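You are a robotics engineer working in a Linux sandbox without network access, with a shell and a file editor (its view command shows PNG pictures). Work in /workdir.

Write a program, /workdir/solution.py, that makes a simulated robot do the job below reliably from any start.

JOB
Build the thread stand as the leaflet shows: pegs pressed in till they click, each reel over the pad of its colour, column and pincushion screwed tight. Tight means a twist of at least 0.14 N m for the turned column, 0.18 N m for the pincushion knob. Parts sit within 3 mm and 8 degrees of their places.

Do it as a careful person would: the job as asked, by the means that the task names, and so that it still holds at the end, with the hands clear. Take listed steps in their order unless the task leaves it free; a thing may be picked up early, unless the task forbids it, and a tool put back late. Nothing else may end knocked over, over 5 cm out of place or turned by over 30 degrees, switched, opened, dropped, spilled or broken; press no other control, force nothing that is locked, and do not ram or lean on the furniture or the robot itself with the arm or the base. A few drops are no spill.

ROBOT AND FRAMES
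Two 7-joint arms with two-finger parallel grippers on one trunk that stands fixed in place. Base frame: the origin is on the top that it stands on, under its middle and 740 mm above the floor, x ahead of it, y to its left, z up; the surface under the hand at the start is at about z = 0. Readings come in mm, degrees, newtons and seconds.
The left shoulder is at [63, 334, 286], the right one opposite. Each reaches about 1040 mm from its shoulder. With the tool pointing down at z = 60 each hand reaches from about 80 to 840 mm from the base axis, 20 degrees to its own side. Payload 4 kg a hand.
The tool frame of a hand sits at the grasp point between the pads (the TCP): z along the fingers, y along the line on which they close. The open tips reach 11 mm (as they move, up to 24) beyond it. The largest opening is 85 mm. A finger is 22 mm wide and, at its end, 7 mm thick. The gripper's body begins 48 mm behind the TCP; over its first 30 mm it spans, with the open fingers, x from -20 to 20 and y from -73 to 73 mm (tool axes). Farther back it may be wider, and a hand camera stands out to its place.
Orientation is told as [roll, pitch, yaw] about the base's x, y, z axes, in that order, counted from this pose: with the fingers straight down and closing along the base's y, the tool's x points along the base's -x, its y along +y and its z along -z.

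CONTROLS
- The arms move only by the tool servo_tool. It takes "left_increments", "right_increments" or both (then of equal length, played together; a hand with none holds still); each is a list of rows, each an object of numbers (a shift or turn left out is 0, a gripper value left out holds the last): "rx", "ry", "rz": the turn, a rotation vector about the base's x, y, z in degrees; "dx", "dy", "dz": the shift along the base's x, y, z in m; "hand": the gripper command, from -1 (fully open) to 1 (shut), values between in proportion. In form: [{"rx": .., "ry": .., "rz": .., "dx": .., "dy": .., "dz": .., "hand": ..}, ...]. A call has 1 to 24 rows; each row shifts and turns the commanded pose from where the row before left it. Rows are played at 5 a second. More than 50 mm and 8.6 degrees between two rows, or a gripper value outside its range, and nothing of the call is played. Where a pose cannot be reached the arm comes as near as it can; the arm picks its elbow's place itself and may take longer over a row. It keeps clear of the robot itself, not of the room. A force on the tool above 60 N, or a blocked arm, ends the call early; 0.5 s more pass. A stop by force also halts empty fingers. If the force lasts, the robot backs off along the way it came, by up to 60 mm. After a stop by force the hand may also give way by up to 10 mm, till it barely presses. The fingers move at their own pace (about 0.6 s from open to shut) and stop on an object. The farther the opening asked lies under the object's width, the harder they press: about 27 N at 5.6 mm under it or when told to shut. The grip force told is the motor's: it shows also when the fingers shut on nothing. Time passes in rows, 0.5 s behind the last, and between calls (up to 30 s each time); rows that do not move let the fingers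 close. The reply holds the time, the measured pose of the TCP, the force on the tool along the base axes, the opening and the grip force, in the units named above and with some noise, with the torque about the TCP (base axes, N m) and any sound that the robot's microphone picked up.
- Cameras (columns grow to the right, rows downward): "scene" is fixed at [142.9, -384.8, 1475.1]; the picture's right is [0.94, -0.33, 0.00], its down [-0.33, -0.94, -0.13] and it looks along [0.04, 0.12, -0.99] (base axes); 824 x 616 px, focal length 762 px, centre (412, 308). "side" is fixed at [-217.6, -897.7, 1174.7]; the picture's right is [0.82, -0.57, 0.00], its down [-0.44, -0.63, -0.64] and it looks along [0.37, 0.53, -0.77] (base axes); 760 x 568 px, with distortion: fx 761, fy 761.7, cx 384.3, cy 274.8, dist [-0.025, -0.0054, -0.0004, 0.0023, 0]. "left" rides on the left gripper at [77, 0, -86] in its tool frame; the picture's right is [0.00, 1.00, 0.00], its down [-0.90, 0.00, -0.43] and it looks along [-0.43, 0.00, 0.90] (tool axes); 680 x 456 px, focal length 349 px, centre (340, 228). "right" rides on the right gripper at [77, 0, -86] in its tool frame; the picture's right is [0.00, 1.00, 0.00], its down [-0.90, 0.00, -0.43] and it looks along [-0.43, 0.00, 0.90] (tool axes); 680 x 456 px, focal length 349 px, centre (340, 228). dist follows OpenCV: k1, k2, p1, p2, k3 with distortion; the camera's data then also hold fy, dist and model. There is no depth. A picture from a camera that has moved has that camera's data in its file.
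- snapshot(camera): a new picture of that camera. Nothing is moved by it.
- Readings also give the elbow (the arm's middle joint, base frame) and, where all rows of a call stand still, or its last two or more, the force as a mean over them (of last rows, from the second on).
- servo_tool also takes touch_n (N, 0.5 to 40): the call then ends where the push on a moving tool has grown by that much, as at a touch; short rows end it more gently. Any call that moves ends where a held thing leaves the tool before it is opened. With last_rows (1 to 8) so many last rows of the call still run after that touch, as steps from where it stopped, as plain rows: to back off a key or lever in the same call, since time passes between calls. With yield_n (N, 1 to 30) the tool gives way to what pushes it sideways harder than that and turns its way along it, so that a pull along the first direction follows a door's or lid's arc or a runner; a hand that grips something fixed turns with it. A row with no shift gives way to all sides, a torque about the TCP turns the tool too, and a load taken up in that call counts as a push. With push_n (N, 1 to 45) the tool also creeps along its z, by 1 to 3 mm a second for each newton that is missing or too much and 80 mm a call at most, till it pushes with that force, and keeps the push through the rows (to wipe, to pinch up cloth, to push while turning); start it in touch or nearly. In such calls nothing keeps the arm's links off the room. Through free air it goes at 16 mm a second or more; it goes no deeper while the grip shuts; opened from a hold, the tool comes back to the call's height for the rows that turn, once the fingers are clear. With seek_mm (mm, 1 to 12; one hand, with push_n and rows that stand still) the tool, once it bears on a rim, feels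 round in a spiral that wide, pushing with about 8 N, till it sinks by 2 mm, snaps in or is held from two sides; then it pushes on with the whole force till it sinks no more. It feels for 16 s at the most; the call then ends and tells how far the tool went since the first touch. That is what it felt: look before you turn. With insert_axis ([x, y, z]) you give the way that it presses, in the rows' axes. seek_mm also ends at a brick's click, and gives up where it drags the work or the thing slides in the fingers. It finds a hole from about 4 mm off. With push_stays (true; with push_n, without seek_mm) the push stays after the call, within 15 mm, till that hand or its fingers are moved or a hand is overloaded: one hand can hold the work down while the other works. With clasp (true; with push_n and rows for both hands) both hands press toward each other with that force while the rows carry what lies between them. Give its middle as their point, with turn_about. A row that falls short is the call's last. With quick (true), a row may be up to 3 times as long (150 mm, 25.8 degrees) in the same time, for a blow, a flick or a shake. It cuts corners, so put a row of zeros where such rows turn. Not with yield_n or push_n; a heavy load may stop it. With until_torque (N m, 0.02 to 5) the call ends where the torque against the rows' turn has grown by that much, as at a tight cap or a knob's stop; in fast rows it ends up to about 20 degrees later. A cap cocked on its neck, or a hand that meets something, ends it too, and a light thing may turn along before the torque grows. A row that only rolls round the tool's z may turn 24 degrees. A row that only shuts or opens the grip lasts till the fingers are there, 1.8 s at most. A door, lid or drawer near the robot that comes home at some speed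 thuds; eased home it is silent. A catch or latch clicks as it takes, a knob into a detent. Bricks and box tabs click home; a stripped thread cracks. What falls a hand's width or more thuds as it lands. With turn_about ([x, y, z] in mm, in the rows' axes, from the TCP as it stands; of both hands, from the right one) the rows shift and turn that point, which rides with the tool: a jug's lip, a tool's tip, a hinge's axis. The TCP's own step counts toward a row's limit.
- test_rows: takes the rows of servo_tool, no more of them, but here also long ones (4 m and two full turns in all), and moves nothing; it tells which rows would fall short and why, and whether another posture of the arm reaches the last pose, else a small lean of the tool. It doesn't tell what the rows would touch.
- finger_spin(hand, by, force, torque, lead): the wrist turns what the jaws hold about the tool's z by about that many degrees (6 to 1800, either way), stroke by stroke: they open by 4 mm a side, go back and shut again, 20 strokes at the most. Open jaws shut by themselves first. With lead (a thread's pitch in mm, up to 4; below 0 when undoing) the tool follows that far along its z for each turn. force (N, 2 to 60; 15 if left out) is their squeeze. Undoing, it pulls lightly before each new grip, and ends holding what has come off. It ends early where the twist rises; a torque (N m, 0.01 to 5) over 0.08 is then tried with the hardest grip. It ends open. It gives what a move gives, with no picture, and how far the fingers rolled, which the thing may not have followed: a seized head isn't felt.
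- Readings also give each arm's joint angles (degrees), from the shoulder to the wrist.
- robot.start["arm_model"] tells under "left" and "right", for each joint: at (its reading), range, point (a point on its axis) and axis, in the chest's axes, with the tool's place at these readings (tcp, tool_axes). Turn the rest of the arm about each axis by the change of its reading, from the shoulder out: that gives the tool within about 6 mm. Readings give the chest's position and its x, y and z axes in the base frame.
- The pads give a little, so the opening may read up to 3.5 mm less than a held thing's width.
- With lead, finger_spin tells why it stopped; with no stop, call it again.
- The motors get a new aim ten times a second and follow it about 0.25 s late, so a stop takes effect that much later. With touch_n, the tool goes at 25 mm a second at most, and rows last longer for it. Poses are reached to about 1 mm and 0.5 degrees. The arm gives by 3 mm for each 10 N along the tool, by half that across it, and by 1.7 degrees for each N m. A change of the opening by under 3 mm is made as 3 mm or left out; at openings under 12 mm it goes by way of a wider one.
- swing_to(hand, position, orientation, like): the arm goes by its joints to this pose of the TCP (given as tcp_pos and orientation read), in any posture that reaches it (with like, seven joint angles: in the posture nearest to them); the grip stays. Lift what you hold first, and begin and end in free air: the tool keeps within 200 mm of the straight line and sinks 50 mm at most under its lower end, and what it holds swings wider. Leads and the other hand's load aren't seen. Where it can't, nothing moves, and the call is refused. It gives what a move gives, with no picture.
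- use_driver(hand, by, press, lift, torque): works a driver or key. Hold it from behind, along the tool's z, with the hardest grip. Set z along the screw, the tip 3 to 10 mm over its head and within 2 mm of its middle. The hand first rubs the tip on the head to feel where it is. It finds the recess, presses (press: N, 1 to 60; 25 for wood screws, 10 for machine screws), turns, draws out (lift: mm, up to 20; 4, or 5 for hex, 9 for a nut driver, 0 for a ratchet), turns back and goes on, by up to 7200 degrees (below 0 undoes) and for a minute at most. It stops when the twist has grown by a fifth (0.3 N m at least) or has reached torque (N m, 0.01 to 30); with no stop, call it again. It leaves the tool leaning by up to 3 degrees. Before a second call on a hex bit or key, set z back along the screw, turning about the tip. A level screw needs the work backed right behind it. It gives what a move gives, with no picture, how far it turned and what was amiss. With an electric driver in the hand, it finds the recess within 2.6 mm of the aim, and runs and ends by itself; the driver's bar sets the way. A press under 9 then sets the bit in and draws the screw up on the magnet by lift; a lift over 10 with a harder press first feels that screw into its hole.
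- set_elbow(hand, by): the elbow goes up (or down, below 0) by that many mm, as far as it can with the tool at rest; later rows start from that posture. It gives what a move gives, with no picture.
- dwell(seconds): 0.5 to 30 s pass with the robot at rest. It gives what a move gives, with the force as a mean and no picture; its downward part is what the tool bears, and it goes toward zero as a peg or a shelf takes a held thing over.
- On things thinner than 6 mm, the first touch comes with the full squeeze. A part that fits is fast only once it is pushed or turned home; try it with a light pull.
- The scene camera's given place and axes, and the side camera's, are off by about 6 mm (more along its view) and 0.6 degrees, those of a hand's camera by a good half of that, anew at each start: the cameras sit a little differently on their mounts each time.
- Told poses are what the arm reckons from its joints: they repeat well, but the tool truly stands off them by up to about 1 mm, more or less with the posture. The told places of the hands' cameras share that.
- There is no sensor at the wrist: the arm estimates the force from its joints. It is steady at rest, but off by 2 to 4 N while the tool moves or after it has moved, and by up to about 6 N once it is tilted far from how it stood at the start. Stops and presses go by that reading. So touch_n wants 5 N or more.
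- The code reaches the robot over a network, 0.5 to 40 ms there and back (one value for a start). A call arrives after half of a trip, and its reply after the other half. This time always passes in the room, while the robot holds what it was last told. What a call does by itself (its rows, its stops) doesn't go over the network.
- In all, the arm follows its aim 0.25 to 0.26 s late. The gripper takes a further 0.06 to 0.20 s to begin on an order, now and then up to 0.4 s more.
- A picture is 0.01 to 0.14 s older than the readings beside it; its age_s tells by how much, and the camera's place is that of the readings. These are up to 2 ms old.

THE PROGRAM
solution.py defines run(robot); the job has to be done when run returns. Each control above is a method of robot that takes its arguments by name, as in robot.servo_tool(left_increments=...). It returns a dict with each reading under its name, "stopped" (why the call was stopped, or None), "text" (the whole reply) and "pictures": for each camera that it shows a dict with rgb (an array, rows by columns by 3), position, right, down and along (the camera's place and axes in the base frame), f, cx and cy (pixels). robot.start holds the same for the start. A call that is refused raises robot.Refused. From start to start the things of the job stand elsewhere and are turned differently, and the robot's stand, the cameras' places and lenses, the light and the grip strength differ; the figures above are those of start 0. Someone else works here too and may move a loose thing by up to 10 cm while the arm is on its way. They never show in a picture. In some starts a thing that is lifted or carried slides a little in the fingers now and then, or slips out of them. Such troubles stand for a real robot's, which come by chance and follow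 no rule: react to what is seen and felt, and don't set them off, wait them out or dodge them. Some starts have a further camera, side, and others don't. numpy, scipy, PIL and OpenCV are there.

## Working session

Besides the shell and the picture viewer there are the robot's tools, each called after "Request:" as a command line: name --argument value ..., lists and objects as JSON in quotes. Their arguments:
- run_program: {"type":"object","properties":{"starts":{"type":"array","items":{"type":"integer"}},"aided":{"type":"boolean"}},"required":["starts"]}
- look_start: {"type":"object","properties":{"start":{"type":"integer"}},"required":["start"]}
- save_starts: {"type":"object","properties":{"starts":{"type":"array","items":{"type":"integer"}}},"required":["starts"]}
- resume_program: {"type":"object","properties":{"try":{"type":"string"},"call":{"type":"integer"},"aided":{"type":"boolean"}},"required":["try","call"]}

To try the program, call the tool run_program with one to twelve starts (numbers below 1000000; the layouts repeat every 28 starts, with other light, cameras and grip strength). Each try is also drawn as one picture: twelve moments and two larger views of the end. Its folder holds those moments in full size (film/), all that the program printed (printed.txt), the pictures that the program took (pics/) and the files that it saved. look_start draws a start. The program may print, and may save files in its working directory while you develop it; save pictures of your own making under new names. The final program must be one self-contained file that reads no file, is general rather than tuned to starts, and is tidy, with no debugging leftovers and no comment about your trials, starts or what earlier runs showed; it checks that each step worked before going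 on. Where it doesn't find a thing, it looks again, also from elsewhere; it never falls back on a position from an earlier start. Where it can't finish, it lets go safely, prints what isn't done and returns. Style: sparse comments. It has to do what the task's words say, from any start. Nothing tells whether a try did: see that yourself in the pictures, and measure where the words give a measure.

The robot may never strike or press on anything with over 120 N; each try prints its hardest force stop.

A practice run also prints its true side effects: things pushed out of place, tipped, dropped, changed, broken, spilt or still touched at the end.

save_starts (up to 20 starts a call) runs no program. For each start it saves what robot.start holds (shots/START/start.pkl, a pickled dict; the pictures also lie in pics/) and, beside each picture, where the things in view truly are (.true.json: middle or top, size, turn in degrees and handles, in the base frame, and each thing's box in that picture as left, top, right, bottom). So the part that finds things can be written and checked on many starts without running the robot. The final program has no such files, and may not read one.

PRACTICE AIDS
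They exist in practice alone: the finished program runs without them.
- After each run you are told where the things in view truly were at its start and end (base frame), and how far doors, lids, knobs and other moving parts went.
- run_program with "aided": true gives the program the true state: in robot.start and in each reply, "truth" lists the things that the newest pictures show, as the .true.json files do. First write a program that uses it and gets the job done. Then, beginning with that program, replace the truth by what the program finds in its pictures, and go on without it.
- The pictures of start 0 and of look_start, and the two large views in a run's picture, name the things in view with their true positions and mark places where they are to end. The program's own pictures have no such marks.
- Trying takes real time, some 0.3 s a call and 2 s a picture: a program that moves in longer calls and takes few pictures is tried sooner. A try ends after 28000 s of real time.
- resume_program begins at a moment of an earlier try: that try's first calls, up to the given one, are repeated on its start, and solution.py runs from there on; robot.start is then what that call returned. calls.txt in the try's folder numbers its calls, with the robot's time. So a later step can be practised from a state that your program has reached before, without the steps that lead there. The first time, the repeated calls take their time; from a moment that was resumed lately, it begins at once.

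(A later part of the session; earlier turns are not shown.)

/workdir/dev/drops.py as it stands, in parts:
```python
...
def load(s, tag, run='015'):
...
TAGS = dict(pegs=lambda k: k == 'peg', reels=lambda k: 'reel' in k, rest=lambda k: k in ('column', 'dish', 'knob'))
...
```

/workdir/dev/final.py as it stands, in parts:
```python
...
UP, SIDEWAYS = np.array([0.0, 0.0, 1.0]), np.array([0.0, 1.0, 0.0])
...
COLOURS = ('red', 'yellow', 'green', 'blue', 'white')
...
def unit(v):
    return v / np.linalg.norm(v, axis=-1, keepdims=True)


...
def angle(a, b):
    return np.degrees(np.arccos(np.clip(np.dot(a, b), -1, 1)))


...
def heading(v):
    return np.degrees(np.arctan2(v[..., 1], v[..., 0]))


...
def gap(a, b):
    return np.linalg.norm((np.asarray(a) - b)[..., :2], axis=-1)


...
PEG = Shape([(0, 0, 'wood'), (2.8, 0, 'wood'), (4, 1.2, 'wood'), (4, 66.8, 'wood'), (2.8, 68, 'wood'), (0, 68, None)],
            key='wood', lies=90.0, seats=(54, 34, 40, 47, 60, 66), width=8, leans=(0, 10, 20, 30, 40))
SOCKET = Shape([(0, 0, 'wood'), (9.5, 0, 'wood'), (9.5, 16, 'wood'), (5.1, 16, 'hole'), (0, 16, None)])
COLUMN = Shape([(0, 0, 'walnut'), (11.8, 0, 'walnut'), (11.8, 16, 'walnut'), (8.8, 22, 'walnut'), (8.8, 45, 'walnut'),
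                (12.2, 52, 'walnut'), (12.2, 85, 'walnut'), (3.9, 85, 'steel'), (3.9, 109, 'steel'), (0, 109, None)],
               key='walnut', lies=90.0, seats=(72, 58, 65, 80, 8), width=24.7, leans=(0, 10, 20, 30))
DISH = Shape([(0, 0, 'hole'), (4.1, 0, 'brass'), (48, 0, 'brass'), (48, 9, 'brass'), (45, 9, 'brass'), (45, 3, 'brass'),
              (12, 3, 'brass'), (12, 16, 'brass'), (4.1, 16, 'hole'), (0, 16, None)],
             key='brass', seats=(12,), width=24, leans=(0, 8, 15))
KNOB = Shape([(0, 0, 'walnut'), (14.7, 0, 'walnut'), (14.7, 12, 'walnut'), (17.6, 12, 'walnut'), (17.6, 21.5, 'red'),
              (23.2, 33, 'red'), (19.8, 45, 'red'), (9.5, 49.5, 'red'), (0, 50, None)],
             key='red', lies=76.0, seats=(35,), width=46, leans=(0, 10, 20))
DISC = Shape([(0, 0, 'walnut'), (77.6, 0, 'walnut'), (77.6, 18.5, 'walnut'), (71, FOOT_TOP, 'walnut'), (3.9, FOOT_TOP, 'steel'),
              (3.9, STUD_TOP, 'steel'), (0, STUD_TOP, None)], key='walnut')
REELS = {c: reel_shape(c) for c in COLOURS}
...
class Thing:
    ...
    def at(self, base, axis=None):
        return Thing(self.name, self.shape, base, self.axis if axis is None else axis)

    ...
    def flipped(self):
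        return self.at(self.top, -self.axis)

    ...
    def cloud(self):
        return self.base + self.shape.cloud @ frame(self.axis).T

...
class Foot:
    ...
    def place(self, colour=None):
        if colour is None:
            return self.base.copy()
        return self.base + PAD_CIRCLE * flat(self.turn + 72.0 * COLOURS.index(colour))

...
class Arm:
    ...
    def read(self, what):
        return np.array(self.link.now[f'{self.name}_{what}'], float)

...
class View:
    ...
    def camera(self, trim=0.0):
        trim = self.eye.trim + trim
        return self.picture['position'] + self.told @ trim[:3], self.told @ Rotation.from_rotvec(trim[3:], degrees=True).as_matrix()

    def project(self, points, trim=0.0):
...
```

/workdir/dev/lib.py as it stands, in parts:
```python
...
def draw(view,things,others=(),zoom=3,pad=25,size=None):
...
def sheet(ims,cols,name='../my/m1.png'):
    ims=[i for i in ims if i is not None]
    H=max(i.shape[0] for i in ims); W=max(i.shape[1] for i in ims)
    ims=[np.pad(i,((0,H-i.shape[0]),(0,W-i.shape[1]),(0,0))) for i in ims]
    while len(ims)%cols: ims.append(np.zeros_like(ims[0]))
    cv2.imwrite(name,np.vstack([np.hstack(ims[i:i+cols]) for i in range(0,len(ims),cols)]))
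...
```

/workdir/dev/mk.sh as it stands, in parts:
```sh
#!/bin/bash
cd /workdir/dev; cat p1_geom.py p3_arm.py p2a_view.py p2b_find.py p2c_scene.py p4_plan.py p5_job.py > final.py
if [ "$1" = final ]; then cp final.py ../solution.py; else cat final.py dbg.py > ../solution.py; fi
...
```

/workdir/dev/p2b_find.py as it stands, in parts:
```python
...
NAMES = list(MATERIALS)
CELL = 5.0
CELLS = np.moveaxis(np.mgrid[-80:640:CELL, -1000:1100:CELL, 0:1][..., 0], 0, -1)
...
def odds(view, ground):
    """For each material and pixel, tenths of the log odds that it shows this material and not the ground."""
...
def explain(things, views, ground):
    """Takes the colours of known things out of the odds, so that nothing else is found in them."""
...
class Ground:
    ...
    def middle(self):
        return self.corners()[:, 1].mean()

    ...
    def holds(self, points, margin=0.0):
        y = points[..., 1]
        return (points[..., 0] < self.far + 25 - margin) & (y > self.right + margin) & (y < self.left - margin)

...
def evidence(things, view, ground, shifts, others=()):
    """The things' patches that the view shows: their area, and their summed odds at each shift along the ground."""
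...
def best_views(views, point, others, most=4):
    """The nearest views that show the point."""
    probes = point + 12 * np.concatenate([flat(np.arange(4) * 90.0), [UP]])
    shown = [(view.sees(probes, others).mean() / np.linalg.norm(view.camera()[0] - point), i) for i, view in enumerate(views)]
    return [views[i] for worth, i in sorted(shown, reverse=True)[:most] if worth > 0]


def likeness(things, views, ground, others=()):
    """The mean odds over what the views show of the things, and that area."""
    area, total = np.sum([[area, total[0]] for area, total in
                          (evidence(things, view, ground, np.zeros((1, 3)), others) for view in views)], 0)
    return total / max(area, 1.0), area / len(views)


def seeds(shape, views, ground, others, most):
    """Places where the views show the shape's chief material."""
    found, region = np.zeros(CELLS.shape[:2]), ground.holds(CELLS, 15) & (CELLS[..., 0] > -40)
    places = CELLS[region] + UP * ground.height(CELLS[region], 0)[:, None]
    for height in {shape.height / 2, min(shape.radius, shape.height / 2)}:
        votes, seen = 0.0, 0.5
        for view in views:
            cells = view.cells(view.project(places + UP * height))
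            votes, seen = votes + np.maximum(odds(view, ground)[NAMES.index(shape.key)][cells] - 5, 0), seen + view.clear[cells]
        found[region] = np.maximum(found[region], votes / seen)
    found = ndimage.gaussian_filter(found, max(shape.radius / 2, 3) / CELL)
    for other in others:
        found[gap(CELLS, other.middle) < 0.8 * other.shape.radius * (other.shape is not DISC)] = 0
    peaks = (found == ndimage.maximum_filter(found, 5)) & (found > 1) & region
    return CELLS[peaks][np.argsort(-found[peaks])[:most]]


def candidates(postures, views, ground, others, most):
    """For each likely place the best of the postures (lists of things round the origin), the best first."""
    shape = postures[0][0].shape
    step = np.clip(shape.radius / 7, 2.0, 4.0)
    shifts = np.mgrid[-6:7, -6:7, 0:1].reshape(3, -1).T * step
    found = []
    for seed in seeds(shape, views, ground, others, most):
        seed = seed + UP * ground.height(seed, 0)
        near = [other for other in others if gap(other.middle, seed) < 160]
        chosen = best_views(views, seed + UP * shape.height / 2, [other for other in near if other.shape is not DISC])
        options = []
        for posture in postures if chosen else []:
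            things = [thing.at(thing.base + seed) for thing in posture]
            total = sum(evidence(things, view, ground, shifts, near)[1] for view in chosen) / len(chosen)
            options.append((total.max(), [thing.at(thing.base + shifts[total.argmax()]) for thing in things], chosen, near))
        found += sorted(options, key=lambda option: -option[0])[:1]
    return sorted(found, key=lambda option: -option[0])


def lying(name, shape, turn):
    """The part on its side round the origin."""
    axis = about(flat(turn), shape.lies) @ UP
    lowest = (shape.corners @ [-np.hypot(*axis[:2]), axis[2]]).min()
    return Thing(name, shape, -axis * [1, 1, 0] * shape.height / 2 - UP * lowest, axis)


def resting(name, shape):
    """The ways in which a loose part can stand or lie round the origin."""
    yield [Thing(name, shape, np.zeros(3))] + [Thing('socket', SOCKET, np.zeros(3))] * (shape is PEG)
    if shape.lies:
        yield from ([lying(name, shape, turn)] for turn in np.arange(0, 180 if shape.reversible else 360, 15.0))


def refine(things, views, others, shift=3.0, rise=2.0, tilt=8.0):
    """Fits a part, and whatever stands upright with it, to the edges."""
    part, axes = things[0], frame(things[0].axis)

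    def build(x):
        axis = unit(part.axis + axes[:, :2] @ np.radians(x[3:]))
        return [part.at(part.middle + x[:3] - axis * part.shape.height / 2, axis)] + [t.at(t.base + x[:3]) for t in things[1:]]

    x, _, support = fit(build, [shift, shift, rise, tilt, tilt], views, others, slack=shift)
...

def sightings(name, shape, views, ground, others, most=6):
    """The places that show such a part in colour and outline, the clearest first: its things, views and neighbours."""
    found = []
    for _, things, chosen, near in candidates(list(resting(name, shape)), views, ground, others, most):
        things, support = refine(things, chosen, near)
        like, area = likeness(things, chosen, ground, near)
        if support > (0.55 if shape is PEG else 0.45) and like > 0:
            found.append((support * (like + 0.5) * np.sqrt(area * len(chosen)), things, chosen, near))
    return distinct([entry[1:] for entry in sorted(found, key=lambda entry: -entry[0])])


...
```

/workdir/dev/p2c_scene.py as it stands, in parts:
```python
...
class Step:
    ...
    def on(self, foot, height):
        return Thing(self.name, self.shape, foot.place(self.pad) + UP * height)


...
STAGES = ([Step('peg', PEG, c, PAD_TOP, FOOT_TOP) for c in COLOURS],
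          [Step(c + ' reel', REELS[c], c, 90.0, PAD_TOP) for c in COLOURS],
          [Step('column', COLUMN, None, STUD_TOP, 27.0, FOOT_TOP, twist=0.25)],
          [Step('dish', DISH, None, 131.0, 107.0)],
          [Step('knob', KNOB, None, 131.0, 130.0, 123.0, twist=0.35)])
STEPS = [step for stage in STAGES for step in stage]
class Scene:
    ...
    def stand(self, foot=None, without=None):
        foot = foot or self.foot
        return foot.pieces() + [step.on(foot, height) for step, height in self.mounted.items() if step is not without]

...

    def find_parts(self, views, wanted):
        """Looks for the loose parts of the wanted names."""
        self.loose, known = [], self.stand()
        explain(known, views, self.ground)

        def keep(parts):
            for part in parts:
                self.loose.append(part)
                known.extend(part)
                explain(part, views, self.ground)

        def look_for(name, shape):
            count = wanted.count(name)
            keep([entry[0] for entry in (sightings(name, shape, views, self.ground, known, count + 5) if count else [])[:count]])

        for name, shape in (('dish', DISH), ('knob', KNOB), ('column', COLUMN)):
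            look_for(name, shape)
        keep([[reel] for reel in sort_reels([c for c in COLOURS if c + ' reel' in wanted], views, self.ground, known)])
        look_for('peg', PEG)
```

```bash
cd /workdir/dev; python - <<'E'
import re
s=open('p2b_find.py').read()
a=s.index('def seeds('); b=s.index('def lying(')
s=s[:a]+'''def seeds(shape, views, ground, others, most):
    """Places where the views show the shape's chief material, on the ground or on top of other things."""
    found, region = np.zeros(CELLS.shape[:2]), ground.holds(CELLS, -15) & (CELLS[..., 0] > -60)
    tops = np.zeros(found.shape)
    for other in others:
        tops = np.maximum(tops, other.cloud()[:, 2].max() * (gap(CELLS, other.middle) < other.shape.radius + 20))
    low = min(shape.radius, shape.height / 2)
    for height in {shape.height / 2, *np.arange(low, tops.max() + low + 1, max(1.5 * low, 8))}:
        cells = region & ((height <= tops + low) | (height == shape.height / 2))
        places, votes, seen = CELLS[cells] + UP * (ground.height(CELLS[cells], 0) + height)[:, None], 0.0, 0.5
        for view in views:
            pixels = view.cells(view.project(places))
            votes, seen = votes + np.maximum(odds(view, ground)[NAMES.index(shape.key)][pixels] - 5, 0), seen + view.clear[pixels]
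        found[cells] = np.maximum(found[cells], votes / seen)
    found = ndimage.gaussian_filter(found, max(shape.radius / 2, 3) / CELL)
    peaks = (found == ndimage.maximum_filter(found, 5)) & (found > 1) & region
    places = CELLS[peaks][np.argsort(-found[peaks])[:most]]
    return places + UP * ground.height(places, 0)[:, None]


def surroundings(point, views, others):
    """The views that show the point best, and the things round it."""
    near = [other for other in others if gap(other.middle, point) < 160]
    return best_views(views, point, [other for other in near if other.shape is not DISC]), near


def best_posture(postures, seed, views, ground, near):
    """The posture (a list of things round the origin) that suits the colours best, moved to its place near the seed."""
    shifts = np.mgrid[-6:7, -6:7, 0:1].reshape(3, -1).T * np.clip(postures[0][0].shape.radius / 7, 2.0, 4.0)
    options = []
    for posture in postures:
        things = [thing.at(thing.base + seed) for thing in posture]
        total = sum(evidence(things, view, ground, shifts, near)[1] for view in views)
        options.append((total.max(), [thing.at(thing.base + shifts[total.argmax()]) for thing in things]))
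    return max(options, key=lambda option: option[0])[1]


def tumbled(name, shape, seed, views, ground, near):
    """The few postures near the seed, at any height and tilt, that suit the colours best."""
    chance = np.random.default_rng(0)
    picked = chance.permutation(len(shape.patches[0]))[:160]
    points, normals, areas, materials = (column[picked] for column in shape.patches)
    top = max([seed[2]] + [t.cloud()[:, 2].max() for t in near if gap(t.middle, seed) < t.shape.radius + 45])
    span = max(shape.radius, shape.height / 2)
    middles = chance.uniform(seed - [0.7 * span, 0.7 * span, 0], [*(seed[:2] + 0.7 * span), top + span], (1600, 3))
    axes = unit(chance.normal(size=(1600, 3)))
    for spread in np.geomspace(0.35, 0.04, 9):
        across = unit(np.cross(axes, [0.31, 0.52, 0.8]))
        frames = np.stack([across, np.cross(axes, across), axes], 1)
        offsets, outward = (points - UP * shape.height / 2) @ frames, normals @ frames
        middles[:, 2] = np.maximum(middles[:, 2], ground.height(middles, -span) - 1 - offsets[..., 2].min(1))
        totals = 0.0
        for view in views:
            facing = np.maximum(outward @ unit(view.camera()[0] - middles)[..., None], 0)[..., 0]
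            row, column = view.cells(view.project(middles[:, None] + offsets))
            totals = totals + (odds(view, ground)[materials, row, column] * facing) @ areas
        ranks, leaders = np.argsort(-totals), []
        while len(ranks) and len(leaders) < 12:
            leaders.append(ranks[0])
            alike = axes[ranks] @ axes[ranks[0]]
            alike = (abs(alike) if shape.reversible else alike) > 0.9
            ranks = ranks[~alike | (np.linalg.norm(middles[ranks] - middles[ranks[0]], axis=1) > span / 2)]
        best = [Thing(name, shape, middles[i] - axes[i] * shape.height / 2, axes[i]) for i in leaders[:3]]
        parents, moved = np.repeat(leaders, 40), np.arange(40 * len(leaders))[:, None] % 40 > 0
        middles = middles[parents] + moved * chance.normal(size=(len(parents), 3)) * spread * span * 0.6
        axes = unit(axes[parents] + moved * chance.normal(size=(len(parents), 3)) * spread)
    return best


'''+s[b:]
a=s.index('def sightings(')
s=s[:a]+'''class Sighting:
    """A part (with its socket, if it has one) fitted to some views, and how well they bear it out."""

    def __init__(self, things, views, ground, near, plain):
        self.views, self.near, self.plain = views, near, plain
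        self.things, self.support = refine(things, views, near)
        if len(things) > 1 or not plain:
            self.things[:1], self.support = refine(self.things[:1], views, near + self.things[1:], 1.5, 1.5, 3.0)
        self.part = self.things[0]
        self.like, area = likeness([self.part], views, ground, near + self.things[1:])
        self.worth = self.support * (self.like + 0.5) * np.sqrt(area * len(views)) * (1.0 if plain else 0.9)
        self.likely = self.support > (0.55 if self.part.shape is PEG else 0.45) and self.like > 0
        self.clear = plain and self.support > 0.65 and self.like > 0.3


def sightings(name, shape, views, ground, others, count=1):
    """The places that show such a part in colour and outline, the clearest first."""
    places = [(seed, *surroundings(seed + UP * shape.height / 2, views, others)) for seed in seeds(shape, views, ground, others, count + 5)]
    places, postures = [place for place in places if place[1]], list(resting(name, shape))
    found = [Sighting(best_posture(postures, seed, chosen, ground, near), chosen, ground, near, True) for seed, chosen, near in places]
    clear = distinct([sighting for sighting in found if sighting.clear])
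    if len(clear) < count:
        for seed, chosen, near in [place for place in places if all(gap(place[0], s.part.middle) > 25 for s in clear)][:count - len(clear) + 2]:
            found += [Sighting([thing], chosen, ground, near, False) for thing in tumbled(name, shape, seed, chosen, ground, near)]
    return distinct([sighting for sighting in found if sighting.likely])


def distinct(found):
    kept = []
    for sighting in sorted(found, key=lambda sighting: -sighting.worth):
        if all(np.linalg.norm(sighting.part.middle - other.part.middle) > sighting.part.shape.radius + 8 for other in kept):
            kept.append(sighting)
    return kept


def sort_reels(colours, views, ground, others):
    """The reels of these colours; each colour goes to the reel that it suits best, given the rest."""
    found = distinct([sighting for c in colours for sighting in sightings(c + ' reel', REELS[c], views, ground, others)])
    reels = [[Thing(c + ' reel', REELS[c], s.part.base, s.part.axis) for c in colours] for s in found]
    likes = np.array([[likeness([reel], s.views, ground, s.near)[0] for reel in row] for row, s in zip(reels, found)])
    for i, k in zip(*linear_sum_assignment(likes, maximize=True)) if found else []:
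        if likes[i, k] > max(0, likes[i].max() - 0.3):
            found[i].part = found[i].things[0] = reels[i][k]
            yield found[i]
'''
open('p2b_find.py','w').write(s)
s=open('p2c_scene.py').read()
a=s.index('    def find_parts(')
s=s[:a]+'''    def find_parts(self, views, wanted):
        """Looks for the loose parts of the wanted names; returns their sightings."""
        sockets = self.sockets + [socket for part in self.loose for socket in part[1:]]
        found, known = [], self.stand()
        for view in views:
            view.odds = None
        explain(known + sockets, views, self.ground)
        for name, shape in (('dish', DISH), ('knob', KNOB), ('column', COLUMN), ('reel', None), ('peg', PEG)):
            count = wanted.count(name)
            if shape:
                new = sightings(name, shape, views, self.ground, known, count)[:count] if count else []
            else:
                new = list(sort_reels([c for c in COLOURS if c + ' reel' in wanted], views, self.ground, known))
            things = [thing for sighting in new for thing in sighting.things]
            explain(things, views, self.ground)
            found, known = found + new, known + things
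        self.loose = [sighting.things for sighting in found]
        self.sockets = [socket for socket in sockets if all(gap(socket.base, t.base) > 15 for t in known if t.shape is SOCKET)]
        return found
'''
open('p2c_scene.py','w').write(s)
E
cat > t21.py <<'E'
src=open('drops.py').read().split("if __name__")[0]; exec(src)
tag=sys.argv[1]; mode=sys.argv[2]; verbose=len(sys.argv)>4
for s in (map(int,sys.argv[3].split(',')) if len(sys.argv)>3 else range(88,100)):
    sc,views,wide,T,dr=load(s,tag); t0=time.time()
    if mode=='wide': views=views[:wide]
    F=sc.find_parts(views,[st.name for st in STEPS if st not in sc.mounted]); out=[]
    for t in T:
        c=[f for f in F if f.part.name==t['key']]
        f=min(c,key=lambda f:np.linalg.norm(f.part.middle-t['centre'])) if c else None
        e=np.linalg.norm(f.part.middle-t['centre']) if f else 999
        dt=abs(f.part.tilt-t['tilt']) if f else 0
        if f and f.part.shape.reversible: dt=min(dt,abs(180-f.part.tilt-t['tilt']))
        if e>25: out.append('MISS %s%s/%d'%(t['key'][:3],[int(x) for x in t['centre']],t['tilt'])); continue
        f.used=1
        if e>4.5 or dt>6 or verbose or (not f.clear and TAGS[tag](t['key'])): out.append('%s%s z%d/%d e%.0f/%.0f S%.2f L%.1f%s'%('BAD '*int(e>4.5 or dt>6),t['key'][:3],t['centre'][2],t['tilt'],e,dt,f.support,f.like,'' if f.plain else 'f'))
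    out+=['GHOST %s%s/%d S%.2f L%.1f%s'%(f.part.name[:3],f.part.middle.round(),f.part.tilt,f.support,f.like,'' if f.plain else 'f') for f in F if not hasattr(f,'used')]
    print(s,'%.0fs'%(time.time()-t0),'; '.join(out),flush=True)
E
export OMP_NUM_THREADS=1 OPENBLAS_NUM_THREADS=1; (python t21.py pegs wide > o1 2>&1 & python t21.py pegs all > o2 2>&1; wait); cat o1; echo; cat o2
```

```text
88 9s peg z20/105 e2/1 S0.88 L1.7f
89 9s MISS whi[157, 107, 15]/90; peg z33/103 e1/0 S0.89 L2.5f
90 8s MISS whi[179, 192, 31]/0; MISS peg[178, -384, 42]/6; peg z20/105 e3/1 S0.81 L1.3f; GHOST whi[470.  75.  16.]/89 S0.65 L1.5
91 8s peg z17/81 e2/1 S0.75 L1.6f; MISS peg[174, -476, 42]/0
92 7s 
93 11s MISS whi[206, 196, 31]/0; MISS peg[444, -161, 4]/90; MISS peg[338, -33, 57]/0
94 11s MISS whi[164, 523, 31]/0; peg z21/106 e2/2 S0.91 L1.6f; MISS peg[125, -132, 42]/1; GHOST whi[411. 283.  22.]/1 S0.50 L0.3; GHOST peg[ 46. -20.   4.]/89 S0.56 L0.5
95 8s peg z37/90 e4/1 S0.82 L2.1f; MISS peg[230, -69, 57]/0; GHOST peg[453.  47.  38.]/117 S0.58 L0.9f
96 8s MISS red[296, 192, 31]/0; MISS peg[225, -529, 42]/0; GHOST red[ 516. -249.   16.]/97 S0.52 L0.8
97 9s BAD peg z12/90 e18/4 S0.72 L2.0; BAD peg z17/81 e5/7 S0.72 L1.2; MISS peg[226, -531, 42]/5
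98 10s MISS peg[174, -481, 42]/0; peg z26/90 e2/1 S0.78 L2.8f; peg z4/90 e3/0 S0.76 L2.1f; GHOST peg[ 215. -342.    4.]/90 S0.57 L1.5
99 13s MISS whi[197, 216, 31]/0; MISS peg[280, -26, 57]/0; MISS peg[248, -176, 34]/0

88 10s 
89 11s MISS whi[157, 107, 15]/90; BAD peg z12/90 e11/0 S0.62 L2.2f; peg z33/103 e2/1 S0.88 L2.7f
90 9s MISS peg[178, -384, 42]/6; peg z20/105 e2/1 S0.82 L1.8f
91 9s peg z17/81 e2/0 S0.89 L2.4f; MISS peg[174, -476, 42]/0
92 8s MISS whi[211, 167, 31]/0
93 10s peg z4/90 e2/0 S0.80 L2.8f; MISS peg[338, -33, 57]/0
94 10s MISS red[279, 529, 31]/0; MISS whi[164, 523, 31]/0; peg z21/106 e1/0 S0.91 L1.9f; GHOST red[418. 193.  17.]/88 S0.47 L0.9; GHOST whi[408. 396.  18.]/88 S0.45 L0.1
95 9s peg z37/90 e2/0 S0.89 L2.7f; MISS peg[230, -69, 57]/0
96 10s MISS red[296, 192, 31]/0; peg z21/105 e2/1 S0.91 L2.0f; MISS peg[225, -529, 42]/0; GHOST red[ 517. -256.   17.]/90 S0.47 L0.8; GHOST peg[ 250. -522.   15.]/105 S0.55 L1.9f
97 9s BAD peg z12/90 e12/1 S0.76 L2.2; MISS peg[226, -531, 42]/5
98 12s MISS peg[174, -481, 42]/0; peg z26/90 e1/0 S0.82 L2.7f; MISS peg[203, -342, 4]/90; GHOST peg[ 502. -167.   43.]/108 S0.60 L1.5f; GHOST peg[ 480. -339.   41.]/59 S0.57 L0.9f
99 12s MISS whi[197, 216, 31]/0; MISS peg[280, -26, 57]/0; MISS peg[248, -176, 34]/0; peg z10/101 e1/0 S0.82 L2.6f
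```

```bash
cd /workdir/dev; cat > t22.py <<'E'
src=open('drops.py').read().split("if __name__")[0]; exec(src)
tag=sys.argv[1]; mode=sys.argv[2]; s=int(sys.argv[3]); name=sys.argv[4]
sc,views,wide,T,dr=load(s,tag)
if mode=='wide': views=views[:wide]
_S=Sighting.__init__; ALL=[]
def init(self,things,*a):
    _S(self,things,*a)
    if things[0].name.startswith(name): ALL.append(self); print('  ',things[0].middle.round(),'t%.0f'%things[0].tilt,'->',self.part.middle.round(),'t%.0f S%.2f L%.1f W%.0f'%(self.part.tilt,self.support,self.like,self.worth),len(things),self.plain,len(self.views))
Sighting.__init__=init
_seeds=seeds
def seeds(shape,*a):
    r=_seeds(shape,*a)
    if shape is (PEG if name=='peg' else REELS.get(name) or dict(dish=DISH,knob=KNOB,column=COLUMN)[name]): print('seeds',r[:,:2].tolist())
    return r
F=sc.find_parts(views,[st.name for st in STEPS if st not in sc.mounted])
print([(t['centre'],t['tilt']) for t in T if t['key'].startswith(name)], 'far',sc.ground.far)
if len(sys.argv)>5:
    ims=[]
    for f in F:
        if f.part.name.startswith(name): ims+=([draw(v,f.things,f.near,size=240) for v in f.views]+[np.zeros((9,9,3),np.uint8)]*4)[:4]
    sheet(ims,4)
E
export OMP_NUM_THREADS=1 OPENBLAS_NUM_THREADS=1; python t22.py pegs all 91 peg;  python t22.py pegs wide 90 white; python t22.py pegs all 96 red
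```

```text
seeds [[215.0, -470.0], [110.0, -755.0], [275.0, -260.0], [-20.0, -760.0], [290.0, -270.0], [80.0, -755.0], [470.0, -5.0], [165.0, -460.0]]
   [ 203. -468.   12.] t90 -> [ 202. -466.   17.] t81 S0.62 L2.0 W70 1 True 4
   [ 100. -767.   34.] t0 -> [ 100. -767.   34.] t2 S0.23 L2.7 W18 2 True 2
   [ 285. -268.   12.] t90 -> [ 283. -269.    9.] t90 S0.77 L2.2 W93 1 True 4
   [  -8. -772.   34.] t0 -> [ -10. -772.   34.] t5 S0.23 L2.2 W16 2 True 2
   [ 286. -270.   12.] t90 -> [ 284. -268.   11.] t90 S0.59 L2.2 W71 1 True 4
   [  70. -767.    4.] t90 -> [  70. -767.    2.] t89 S0.50 L2.2 W49 1 True 3
   [476.  -3.  34.] t0 -> [476.  -3.  34.] t3 S0.44 L1.3 W24 2 True 4
   [ 177. -462.   12.] t90 -> [ 178. -462.   13.] t81 S0.51 L1.5 W45 1 True 4
   [ 195. -465.   15.] t83 -> [ 195. -465.   16.] t81 S0.89 L2.4 W104 1 False 4
   [ 199. -466.   20.] t108 -> [ 197. -465.   19.] t97 S0.53 L1.8 W50 1 False 4
   [ 216. -467.   22.] t111 -> [ 217. -468.   20.] t99 S0.49 L1.1 W33 1 False 4
   [ 105. -783.   33.] t117 -> [ 103. -783.   33.] t118 S0.34 L2.5 W30 1 False 2
   [  97. -794.    9.] t102 -> [  97. -794.   10.] t107 S0.37 L2.5 W33 1 False 2
   [ 103. -779.   41.] t127 -> [ 104. -778.   41.] t128 S0.32 L2.3 W27 1 False 2
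   [  -5. -790.   55.] t112 -> [  -9. -789.   55.] t107 S0.31 L2.8 W31 1 False 2
   [ -19. -798.   38.] t112 -> [ -21. -799.   39.] t111 S0.22 L2.9 W22 1 False 2
   [ -31. -803.   24.] t72 -> [ -31. -801.   24.] t75 S0.15 L2.9 W14 1 False 2
   [  75. -778.    7.] t88 -> [  73. -776.    7.] t85 S0.25 L2.3 W23 1 False 3
   [  71. -764.    9.] t77 -> [  70. -765.    6.] t83 S0.47 L2.1 W41 1 False 3
   [  92. -777.   15.] t89 -> [  92. -776.   14.] t85 S0.22 L2.4 W20 1 False 3
[([284.0, -269.0, 12.0], 90), ([194.0, -465.0, 17.0], 81), ([174.0, -476.0, 42.0], 0)] far 435.0
seeds [[235.0, -760.0], [185.0, 185.0], [455.0, 65.0], [415.0, 525.0], [455.0, -25.0], [235.0, 525.0]]
   [ 221. -774.   16.] t90 -> [ 223. -773.   15.] t97 S0.14 L1.5 W15 1 True 2
   [180. 192.  31.] t0 -> [181. 192.  30.] t0 S0.90 L0.8 W85 1 True 4
   [469.  74.  16.] t90 -> [470.  75.  16.] t90 S0.65 L1.5 W61 1 True 2
   [417. 539.  16.] t90 -> [416. 540.  17.] t90 S0.10 L1.0 W7 1 True 2
   [462. -16.  16.] t90 -> [464. -16.  17.] t88 S0.40 L0.9 W34 1 True 4
   [235. 539.  16.] t90 -> [235. 539.  16.] t91 S0.02 L0.6 W2 1 True 3
[([179.0, 192.0, 31.0], 0)] far 425.0
seeds [[305.0, 190.0], [505.0, -360.0], [505.0, -255.0], [60.0, -810.0], [-40.0, -810.0], [-45.0, -60.0]]
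   [296. 192.  31.] t0 -> [297. 193.  30.] t2 S0.83 L0.7 W68 1 True 4
   [ 519. -374.   23.] t0 -> [ 518. -373.   23.] t5 S0.25 L-0.3 W3 1 True 4
   [ 519. -257.   16.] t90 -> [ 517. -256.   17.] t91 S0.47 L0.8 W44 1 True 4
   [  65. -824.   16.] t90 -> [  65. -823.   16.] t85 S0.21 L1.5 W22 1 True 2
   [ -38. -824.   16.] t90 -> [ -37. -825.   16.] t86 S0.23 L1.6 W26 1 True 2
   [-54. -65.  23.] t0 -> [-56. -64.  23.] t1 S0.18 L0.5 W12 1 True 4
[([296.0, 192.0, 31.0], 0)] far 475.0
```

```bash
cd /workdir/dev; python - <<'E'
s=open('p2b_find.py').read()
s=s.replace('''def seeds(shape, views, ground, others, most):
    """Places where the views show the shape's chief material, on the ground or on top of other things."""
    found, region = np.zeros(CELLS.shape[:2]), ground.holds(CELLS, -15) & (CELLS[..., 0] > -60)
''','''def seeds(shape, views, ground, others, margin):
    """Places where the views show the shape's chief material, on the ground or on top of other things."""
    found, region = np.zeros(CELLS.shape[:2]), ground.holds(CELLS, margin - 40)
''')
s=s.replace('''    found = ndimage.gaussian_filter(found, max(shape.radius / 2, 3) / CELL)
    peaks = (found == ndimage.maximum_filter(found, 5)) & (found > 1) & region
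    places = CELLS[peaks][np.argsort(-found[peaks])[:most]]
''','''    blur = max(shape.radius / 2, 3) / CELL
    found = ndimage.gaussian_filter(found, blur) - ndimage.gaussian_filter(found, 4 * blur)
    peaks = (found == ndimage.maximum_filter(found, 5)) & (found > 0.7) & ground.holds(CELLS, margin) & (CELLS[..., 0] > -50)
    places = CELLS[peaks][np.argsort(-found[peaks])]
''')
s=s.replace('''def resting(name, shape):
    """The ways in which a loose part can stand or lie round the origin."""
    yield [Thing(name, shape, np.zeros(3))] + [Thing('socket', SOCKET, np.zeros(3))] * (shape is PEG)
    if shape.lies:
        yield from ([lying(name, shape, turn)] for turn in np.arange(0, 180 if shape.reversible else 360, 15.0))
''','''def resting(name, shape):
    """The usual ways in which a loose part stands or lies round the origin."""
    yield [Thing(name, shape, np.zeros(3))] + [Thing('socket', SOCKET, np.zeros(3))] * (shape is PEG)
    if shape.lies and shape is not PEG:
        yield from ([lying(name, shape, turn)] for turn in np.arange(0, 180 if shape.reversible else 360, 15.0))


def levelled(thing, ground):
    """The part standing or lying flat on the ground, if it nearly does."""
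    shape, spot = thing.shape, thing.middle * [1, 1, 0] + UP * ground.height(thing.middle, 0)
    for plain in [thing.at(np.zeros(3), UP)] + [lying(thing.name, shape, heading(thing.axis) + 90)] * bool(shape.lies):
        if angle(plain.axis, thing.axis) < 6 and abs(plain.middle[2] + spot[2] - thing.middle[2]) < 3.5:
            return plain.at(plain.base + spot)
    return None
''')
a=s.index('class Sighting:')
s=s[:a]+'''class Sighting:
    """A part (with its socket, if it has one) fitted to some views, and how well they bear it out."""

    def __init__(self, things, views, ground, near):
        self.views, self.near = views, near
        self.things, _ = refine(things, views, near)
        part, beside = self.things[0], near + self.things[1:]
        part = part.flipped() if part.shape.reversible and part.tilt > 90 else part
        plain = levelled(part, ground)
        self.things[:1], self.support = refine([plain or part], views, beside, 1.5, 1.0, 2.0)
        self.part = self.things[0]
        self.like, self.area = likeness([self.part], views, ground, beside)
        self.likely = self.support > (0.6 if part.shape is PEG else 0.5) and self.like > 0
        self.clear = bool(plain or things[1:]) and self.support > 0.68 and self.like > 0.3

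    def worth(self, like=None):
        return self.support ** 2 * (min(self.like if like is None else like, 2) + 1) * np.sqrt(self.area * len(self.views))


def sightings(name, shape, views, ground, others, most, thorough):
    """The likeliest places for such a part: in the usual postures or, if thorough, in any."""
    found = []
    for margin in (15, -20)[:1 + thorough]:
        places = [seed for seed in seeds(shape, views, ground, others, margin) if margin > 0 or not ground.holds(seed, 15)]
        for seed in places[:most]:
            chosen, near = surroundings(seed + UP * shape.height / 2, views, others)
            if len(chosen) > thorough:
                postures = [best_posture(list(resting(name, shape)), seed, chosen, ground, near)]
                postures += [[thing] for thing in tumbled(name, shape, seed, chosen, ground, near)] if thorough else []
                found += [Sighting(things, chosen, ground, near) for things in postures]
        found = [sighting for sighting in found if (sighting.likely if thorough else sighting.clear)]
        if any(sighting.support > 0.68 for sighting in found):
            break
    return distinct(found)


def distinct(found):
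    kept = []
    for sighting in sorted(found, key=lambda sighting: -sighting.worth()):
        if all(np.linalg.norm(sighting.part.middle - other.part.middle) > sighting.part.shape.radius + 8 for other in kept):
            kept.append(sighting)
    return kept


def sort_reels(colours, views, ground, others, thorough):
    """The reels of these colours; each colour goes to the reel that it suits best, given the rest."""
    found = distinct([s for c in colours for s in sightings(c + ' reel', REELS[c], views, ground, others, 4 if thorough else 6, thorough)])
    reels = [[Thing(c + ' reel', REELS[c], s.part.base, s.part.axis) for c in colours] for s in found]
    likes = [np.array([likeness([reel], s.views, ground, s.near)[0] for reel in row]) for row, s in zip(reels, found)]
    worths = [[s.worth(like) * (like > max(0, row.max() - 0.3)) for like in row] for row, s in zip(likes, found)]
    for i, k in zip(*linear_sum_assignment(worths, maximize=True)) if found else []:
        if worths[i][k] > 0:
            found[i].part = found[i].things[0] = reels[i][k]
            yield found[i]
'''
open('p2b_find.py','w').write(s)
s=open('p2c_scene.py').read()
a=s.index('    def find_parts(')
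s=s[:a]+'''    def find_parts(self, views, wanted):
        """Looks for the loose parts of the wanted names, the plainly placed ones first; returns their sightings."""
        sockets = self.sockets + [socket for part in self.loose for socket in part[1:]]
        found, known, wanted, ground = [], self.stand(), list(wanted), self.ground

        def keep(new):
            for sighting in list(new):
                if sighting.part.name in wanted:
                    wanted.remove(sighting.part.name)
                    found.append(sighting)
                    known.extend(sighting.things)
                    explain(sighting.things, views, ground)

        for view in views:
            view.odds = None
        explain(known + sockets, views, ground)
        for socket in sockets if 'peg' in wanted else []:
            chosen, near = surroundings(socket.top + UP * 25, views, known)
            peg = chosen and Sighting([Thing('peg', PEG, socket.base), socket], chosen, ground, near)
            keep([peg] if peg and peg.clear else [])
        for thorough in (False, True):
            for name, shape in (('dish', DISH), ('knob', KNOB), ('column', COLUMN)):
                keep(sightings(name, shape, views, ground, known, 3 if thorough else 6, thorough) if name in wanted else [])
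            keep(sort_reels([c for c in COLOURS if c + ' reel' in wanted], views, ground, known, thorough))
            for _ in range(wanted.count('peg') if thorough else int('peg' in wanted)):
                pegs = sightings('peg', PEG, views, ground, known, 4 if thorough else 10, thorough)
                keep(pegs[:1] if thorough else pegs)
        self.loose = [sighting.things for sighting in found]
        self.sockets = [socket for socket in sockets if all(gap(socket.base, t.base) > 15 for t in known if t.shape is SOCKET)]
        return found
'''
open('p2c_scene.py','w').write(s)
for f in ('t21.py','t22.py'):
    s=open(f).read().replace("'' if f.plain else 'f'","'c'*int(f.clear)").replace('self.worth)','self.worth())').replace('self.plain','self.clear'); open(f,'w').write(s)
E
export OMP_NUM_THREADS=1 OPENBLAS_NUM_THREADS=1; (python t21.py pegs wide > o1 2>&1 & python t21.py pegs all > o2 2>&1; wait); cat o1; echo; cat o2
```

```text
Traceback (most recent call last):
  File "/workdir/dev/t21.py", line 6, in <module>
    F=sc.find_parts(views,[st.name for st in STEPS if st not in sc.mounted]); out=[]
  File "p2c_scene.py", line 91, in find_parts
    keep(sightings(name, shape, views, ground, known, 3 if thorough else 6, thorough) if name in wanted else [])
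         ~~~~~~~~~^^^^^^^^^^^^^^^^^^^^^^^^^^^^^^^^^^^^^^^^^^^^^^^^^^^^^^^^^^^^^^^^^^^
  File "p2b_find.py", line 333, in sightings
    found += [Sighting(things, chosen, ground, near) for things in postures]
              ~~~~~~~~^^^^^^^^^^^^^^^^^^^^^^^^^^^^^^
  File "p2b_find.py", line 312, in __init__
    plain = levelled(part, ground)
  File "p2b_find.py", line 250, in levelled
    for plain in [thing.at(np.zeros(3), UP)] + [lying(thing.name, shape, heading(thing.axis) + 90)] * bool(shape.lies):
                                                ~~~~~^^^^^^^^^^^^^^^^^^^^^^^^^^^^^^^^^^^^^^^^^^^^^
  File "p2b_find.py", line 235, in lying
    axis = about(flat(turn), shape.lies) @ UP
           ~~~~~^^^^^^^^^^^^^^^^^^^^^^^^
  File "p1_geom.py", line 55, in about
    return Rotation.from_rotvec(np.multiply.outer(degrees, axis), degrees=True).as_matrix()
                                ~~~~~~~~~~~~~~~~~^^^^^^^^^^^^^^^
TypeError: unsupported operand type(s) for *: 'NoneType' and 'float'

Traceback (most recent call last):
  File "/workdir/dev/t21.py", line 6, in <module>
    F=sc.find_parts(views,[st.name for st in STEPS if st not in sc.mounted]); out=[]
  File "p2c_scene.py", line 91, in find_parts
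    keep(sightings(name, shape, views, ground, known, 3 if thorough else 6, thorough) if name in wanted else [])
         ~~~~~~~~~^^^^^^^^^^^^^^^^^^^^^^^^^^^^^^^^^^^^^^^^^^^^^^^^^^^^^^^^^^^^^^^^^^^
  File "p2b_find.py", line 333, in sightings
    found += [Sighting(things, chosen, ground, near) for things in postures]
              ~~~~~~~~^^^^^^^^^^^^^^^^^^^^^^^^^^^^^^
  File "p2b_find.py", line 312, in __init__
    plain = levelled(part, ground)
  File "p2b_find.py", line 250, in levelled
    for plain in [thing.at(np.zeros(3), UP)] + [lying(thing.name, shape, heading(thing.axis) + 90)] * bool(shape.lies):
                                                ~~~~~^^^^^^^^^^^^^^^^^^^^^^^^^^^^^^^^^^^^^^^^^^^^^
  File "p2b_find.py", line 235, in lying
    axis = about(flat(turn), shape.lies) @ UP
           ~~~~~^^^^^^^^^^^^^^^^^^^^^^^^
  File "p1_geom.py", line 55, in about
    return Rotation.from_rotvec(np.multiply.outer(degrees, axis), degrees=True).as_matrix()
                                ~~~~~~~~~~~~~~~~~^^^^^^^^^^^^^^^
TypeError: unsupported operand type(s) for *: 'NoneType' and 'float'
```

```bash
cd /workdir/dev; python - <<'E'
s=open('p2b_find.py').read()
s=s.replace("[lying(thing.name, shape, heading(thing.axis) + 90)] * bool(shape.lies):","([lying(thing.name, shape, heading(thing.axis) + 90)] if shape.lies else []):")
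open('p2b_find.py','w').write(s)
E
export OMP_NUM_THREADS=1 OPENBLAS_NUM_THREADS=1; (python t21.py pegs wide > o1 2>&1 & python t21.py pegs all > o2 2>&1; wait); cat o1; echo; cat o2
```

```text
88 20s BAD dis z13/6 e7/168 S0.83 L2.7; peg z20/105 e2/1 S0.87 L1.7
89 17s peg z33/103 e1/2 S0.91 L2.5
90 14s peg z20/105 e3/1 S0.79 L1.3
91 15s peg z17/81 e2/0 S0.81 L1.2
92 17s peg z9/99 e1/2 S0.77 L2.4
93 15s MISS peg[338, -33, 57]/0
94 13s peg z21/106 e1/2 S0.89 L1.4
95 20s peg z37/90 e1/2 S0.82 L2.1; peg z57/0 e1/1 S0.89 L1.8
96 13s peg z21/105 e3/1 S0.88 L1.4
97 16s peg z12/90 e3/1 S0.85 L2.3; peg z17/81 e1/0 S0.86 L1.7
98 24s MISS peg[174, -481, 42]/0; peg z26/90 e2/1 S0.77 L2.8; GHOST peg[ 500. -169.   18.]/62 S0.74 L2.5
99 18s BAD dis z16/0 e7/177 S0.65 L2.5; BAD peg z57/0 e15/1 S0.70 L1.9; peg z10/101 e1/1 S0.70 L2.3

88 21s peg z20/105 e1/0 S0.92 L2.1
89 20s peg z12/90 e2/0 S0.68 L2.3; peg z33/103 e2/0 S0.88 L2.7
90 23s peg z20/105 e2/0 S0.81 L1.8
91 24s peg z17/81 e2/0 S0.89 L2.4
92 18s peg z9/99 e1/1 S0.81 L2.6
93 19s peg z8/97 e1/0 S0.88 L2.9; MISS peg[338, -33, 57]/0
94 14s peg z21/106 e1/0 S0.92 L1.9
95 22s peg z37/90 e2/0 S0.89 L2.7; BAD peg z57/0 e11/0 S0.73 L2.2
96 15s peg z21/105 e2/1 S0.90 L2.0
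97 18s peg z12/90 e2/0 S0.87 L2.5; peg z17/81 e1/0 S0.91 L2.3
98 18s peg z26/90 e1/0 S0.82 L2.7
99 18s peg z57/0 e1/0 S0.89 L2.5; peg z10/101 e1/0 S0.82 L2.6
```

```bash
cd /workdir/dev; python - <<'E'
s=open('p2b_find.py').read()
s=s.replace('''    def __init__(self, things, views, ground, near):
        self.views, self.near = views, near
''','''    def __init__(self, things, views, ground, near, seated=False):
        self.views, self.near = views, near
''')
s=s.replace('''        self.clear = bool(plain or things[1:]) and self.support > 0.68 and self.like > 0.3

    def worth(self, like=None):
        return self.support ** 2 * (min(self.like if like is None else like, 2) + 1) * np.sqrt(self.area * len(self.views))
''','''        self.clear = bool(plain or seated or things[1:]) and self.support > 0.68 and self.like > 0.3
        self.prior = 1.1 if plain or things[1:] else 0.7 if part.shape is DISH and part.tilt > 90 else 1.0

    def worth(self, like=None):
        like = min(self.like if like is None else like, 2)
        return self.prior * self.support ** 2 * (like + 1) * np.sqrt(self.area * len(self.views))
''')
open('p2b_find.py','w').write(s)
s=open('p2c_scene.py').read()
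s=s.replace('''        for socket in sockets if 'peg' in wanted else []:
            chosen, near = surroundings(socket.top + UP * 25, views, known)
            peg = chosen and Sighting([Thing('peg', PEG, socket.base), socket], chosen, ground, near)
            keep([peg] if peg and peg.clear else [])
''','''        seats = [[Thing('peg', PEG, socket.base), socket] for socket in sockets]
        seats += [[step.on(self.foot, step.rest + 2)] for step in STAGES[0] if step not in self.mounted]
        for things in seats if 'peg' in wanted else []:
            chosen, near = surroundings(things[0].middle + UP * 10, views, known)
            peg = chosen and Sighting(things, chosen, ground, near, seated=True)
            keep([peg] if peg and peg.clear else [])
''')
open('p2c_scene.py','w').write(s)
s=open('t21.py').read().replace("    for t in T:\n","    for t in T:\n        if not TAGS[tag](t['key']) and tag!='pegs':\n            for f in F:\n                if f.part.name==t['key']: f.used=1\n            continue\n",1)
s=s.replace("if st not in sc.mounted])","if st not in sc.mounted])")
open('t21.py','w').write(s)
E
export OMP_NUM_THREADS=1 OPENBLAS_NUM_THREADS=1; (python t21.py reels all > o1 2>&1 & python t21.py rest all > o2 2>&1; wait); cat o1; echo; cat o2
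```

```text
88 26s 
89 20s 
90 30s MISS red[338, -99, 56]/0
91 18s MISS red[311, -75, 56]/0
92 19s 
93 20s MISS gre[346, -92, 56]/0
94 19s 
95 22s BAD red z56/0 e4/12 S0.67 L0.8; MISS blu[295, -60, 56]/0; GHOST blu[ 217. -140.   15.]/88 S0.57 L0.8
96 19s red z38/90 e2/0 S0.91 L2.5
97 19s 
98 26s 
99 20s 

88 25s dis z13/6 e2/0 S0.76 L2.6
89 31s MISS kno[344, -151, 45]/68
90 27s dis z27/24 e2/0 S0.86 L2.5; col z23/86 e2/0 S0.79 L2.0; kno z48/0 e2/2 S0.81 L2.4
91 31s dis z47/70 e2/0 S0.78 L2.5; col z21/109 e2/0 S0.85 L1.8; BAD kno z55/150 e20/115 S0.50 L0.7
92 22s BAD dis z20/5 e8/170 S0.84 L2.2; BAD col z36/102 e16/26 S0.51 L1.0
93 24s dis z34/147 e1/0 S0.88 L2.9; col z63/22 e2/0 S0.84 L2.1
94 28s BAD col z63/20 e5/2 S0.59 L2.2
95 26s 
96 22s 
97 28s MISS dis[331, -185, 120]/0; MISS col[330, -185, 82]/0; kno z29/21 e2/0 S0.66 L1.5
98 25s dis z43/2 e4/4 S0.70 L2.6
99 20s 
```

```bash
cd /workdir/dev; export OMP_NUM_THREADS=1 OPENBLAS_NUM_THREADS=1; cat > t23.py <<'E'
src=open('drops.py').read().split("if __name__")[0]; exec(src)
ims=[]
for s,tag,key in ((90,'reels','red'),(93,'reels','green'),(89,'rest','knob'),(92,'rest','column'),(91,'rest','knob'),(92,'rest','dish')):
    sc,views,wide,T,dr=load(s,tag); pt=np.array([t for t in T if t['key'].startswith(key)][0]['centre'],float)
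    for v in (best_views(views,pt,[],4)*3)[:4]:
        uv=v.project(pt).round().astype(int); r=int(349*75/np.linalg.norm(v.camera()[0]-pt))
        im=cv2.getRectSubPix(v.rgb[:,:,::-1].copy(),(2*r,2*r),tuple(map(float,uv))); ims.append(cv2.resize(im,(200,200),interpolation=cv2.INTER_CUBIC))
sheet(ims,8)
E
python t23.py; (python t22.py reels all 93 green > o1 & python t22.py rest all 89 knob > o2; wait); cat o1 o2 | cut -c1-170
```

```text
Traceback (most recent call last):
  File "/workdir/dev/t22.py", line 15, in <module>
    F=sc.find_parts(views,[st.name for st in STEPS if st not in sc.mounted])
  File "p2c_scene.py", line 89, in find_parts
    peg = chosen and Sighting(things, chosen, ground, near, seated=True)
                     ~~~~~~~~^^^^^^^^^^^^^^^^^^^^^^^^^^^^^^^^^^^^^^^^^^^
TypeError: init() got an unexpected keyword argument 'seated'
Traceback (most recent call last):
  File "/workdir/dev/t22.py", line 15, in <module>
    F=sc.find_parts(views,[st.name for st in STEPS if st not in sc.mounted])
  File "p2c_scene.py", line 89, in find_parts
    peg = chosen and Sighting(things, chosen, ground, near, seated=True)
                     ~~~~~~~~^^^^^^^^^^^^^^^^^^^^^^^^^^^^^^^^^^^^^^^^^^^
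TypeError: init() got an unexpected keyword argument 'seated'
```

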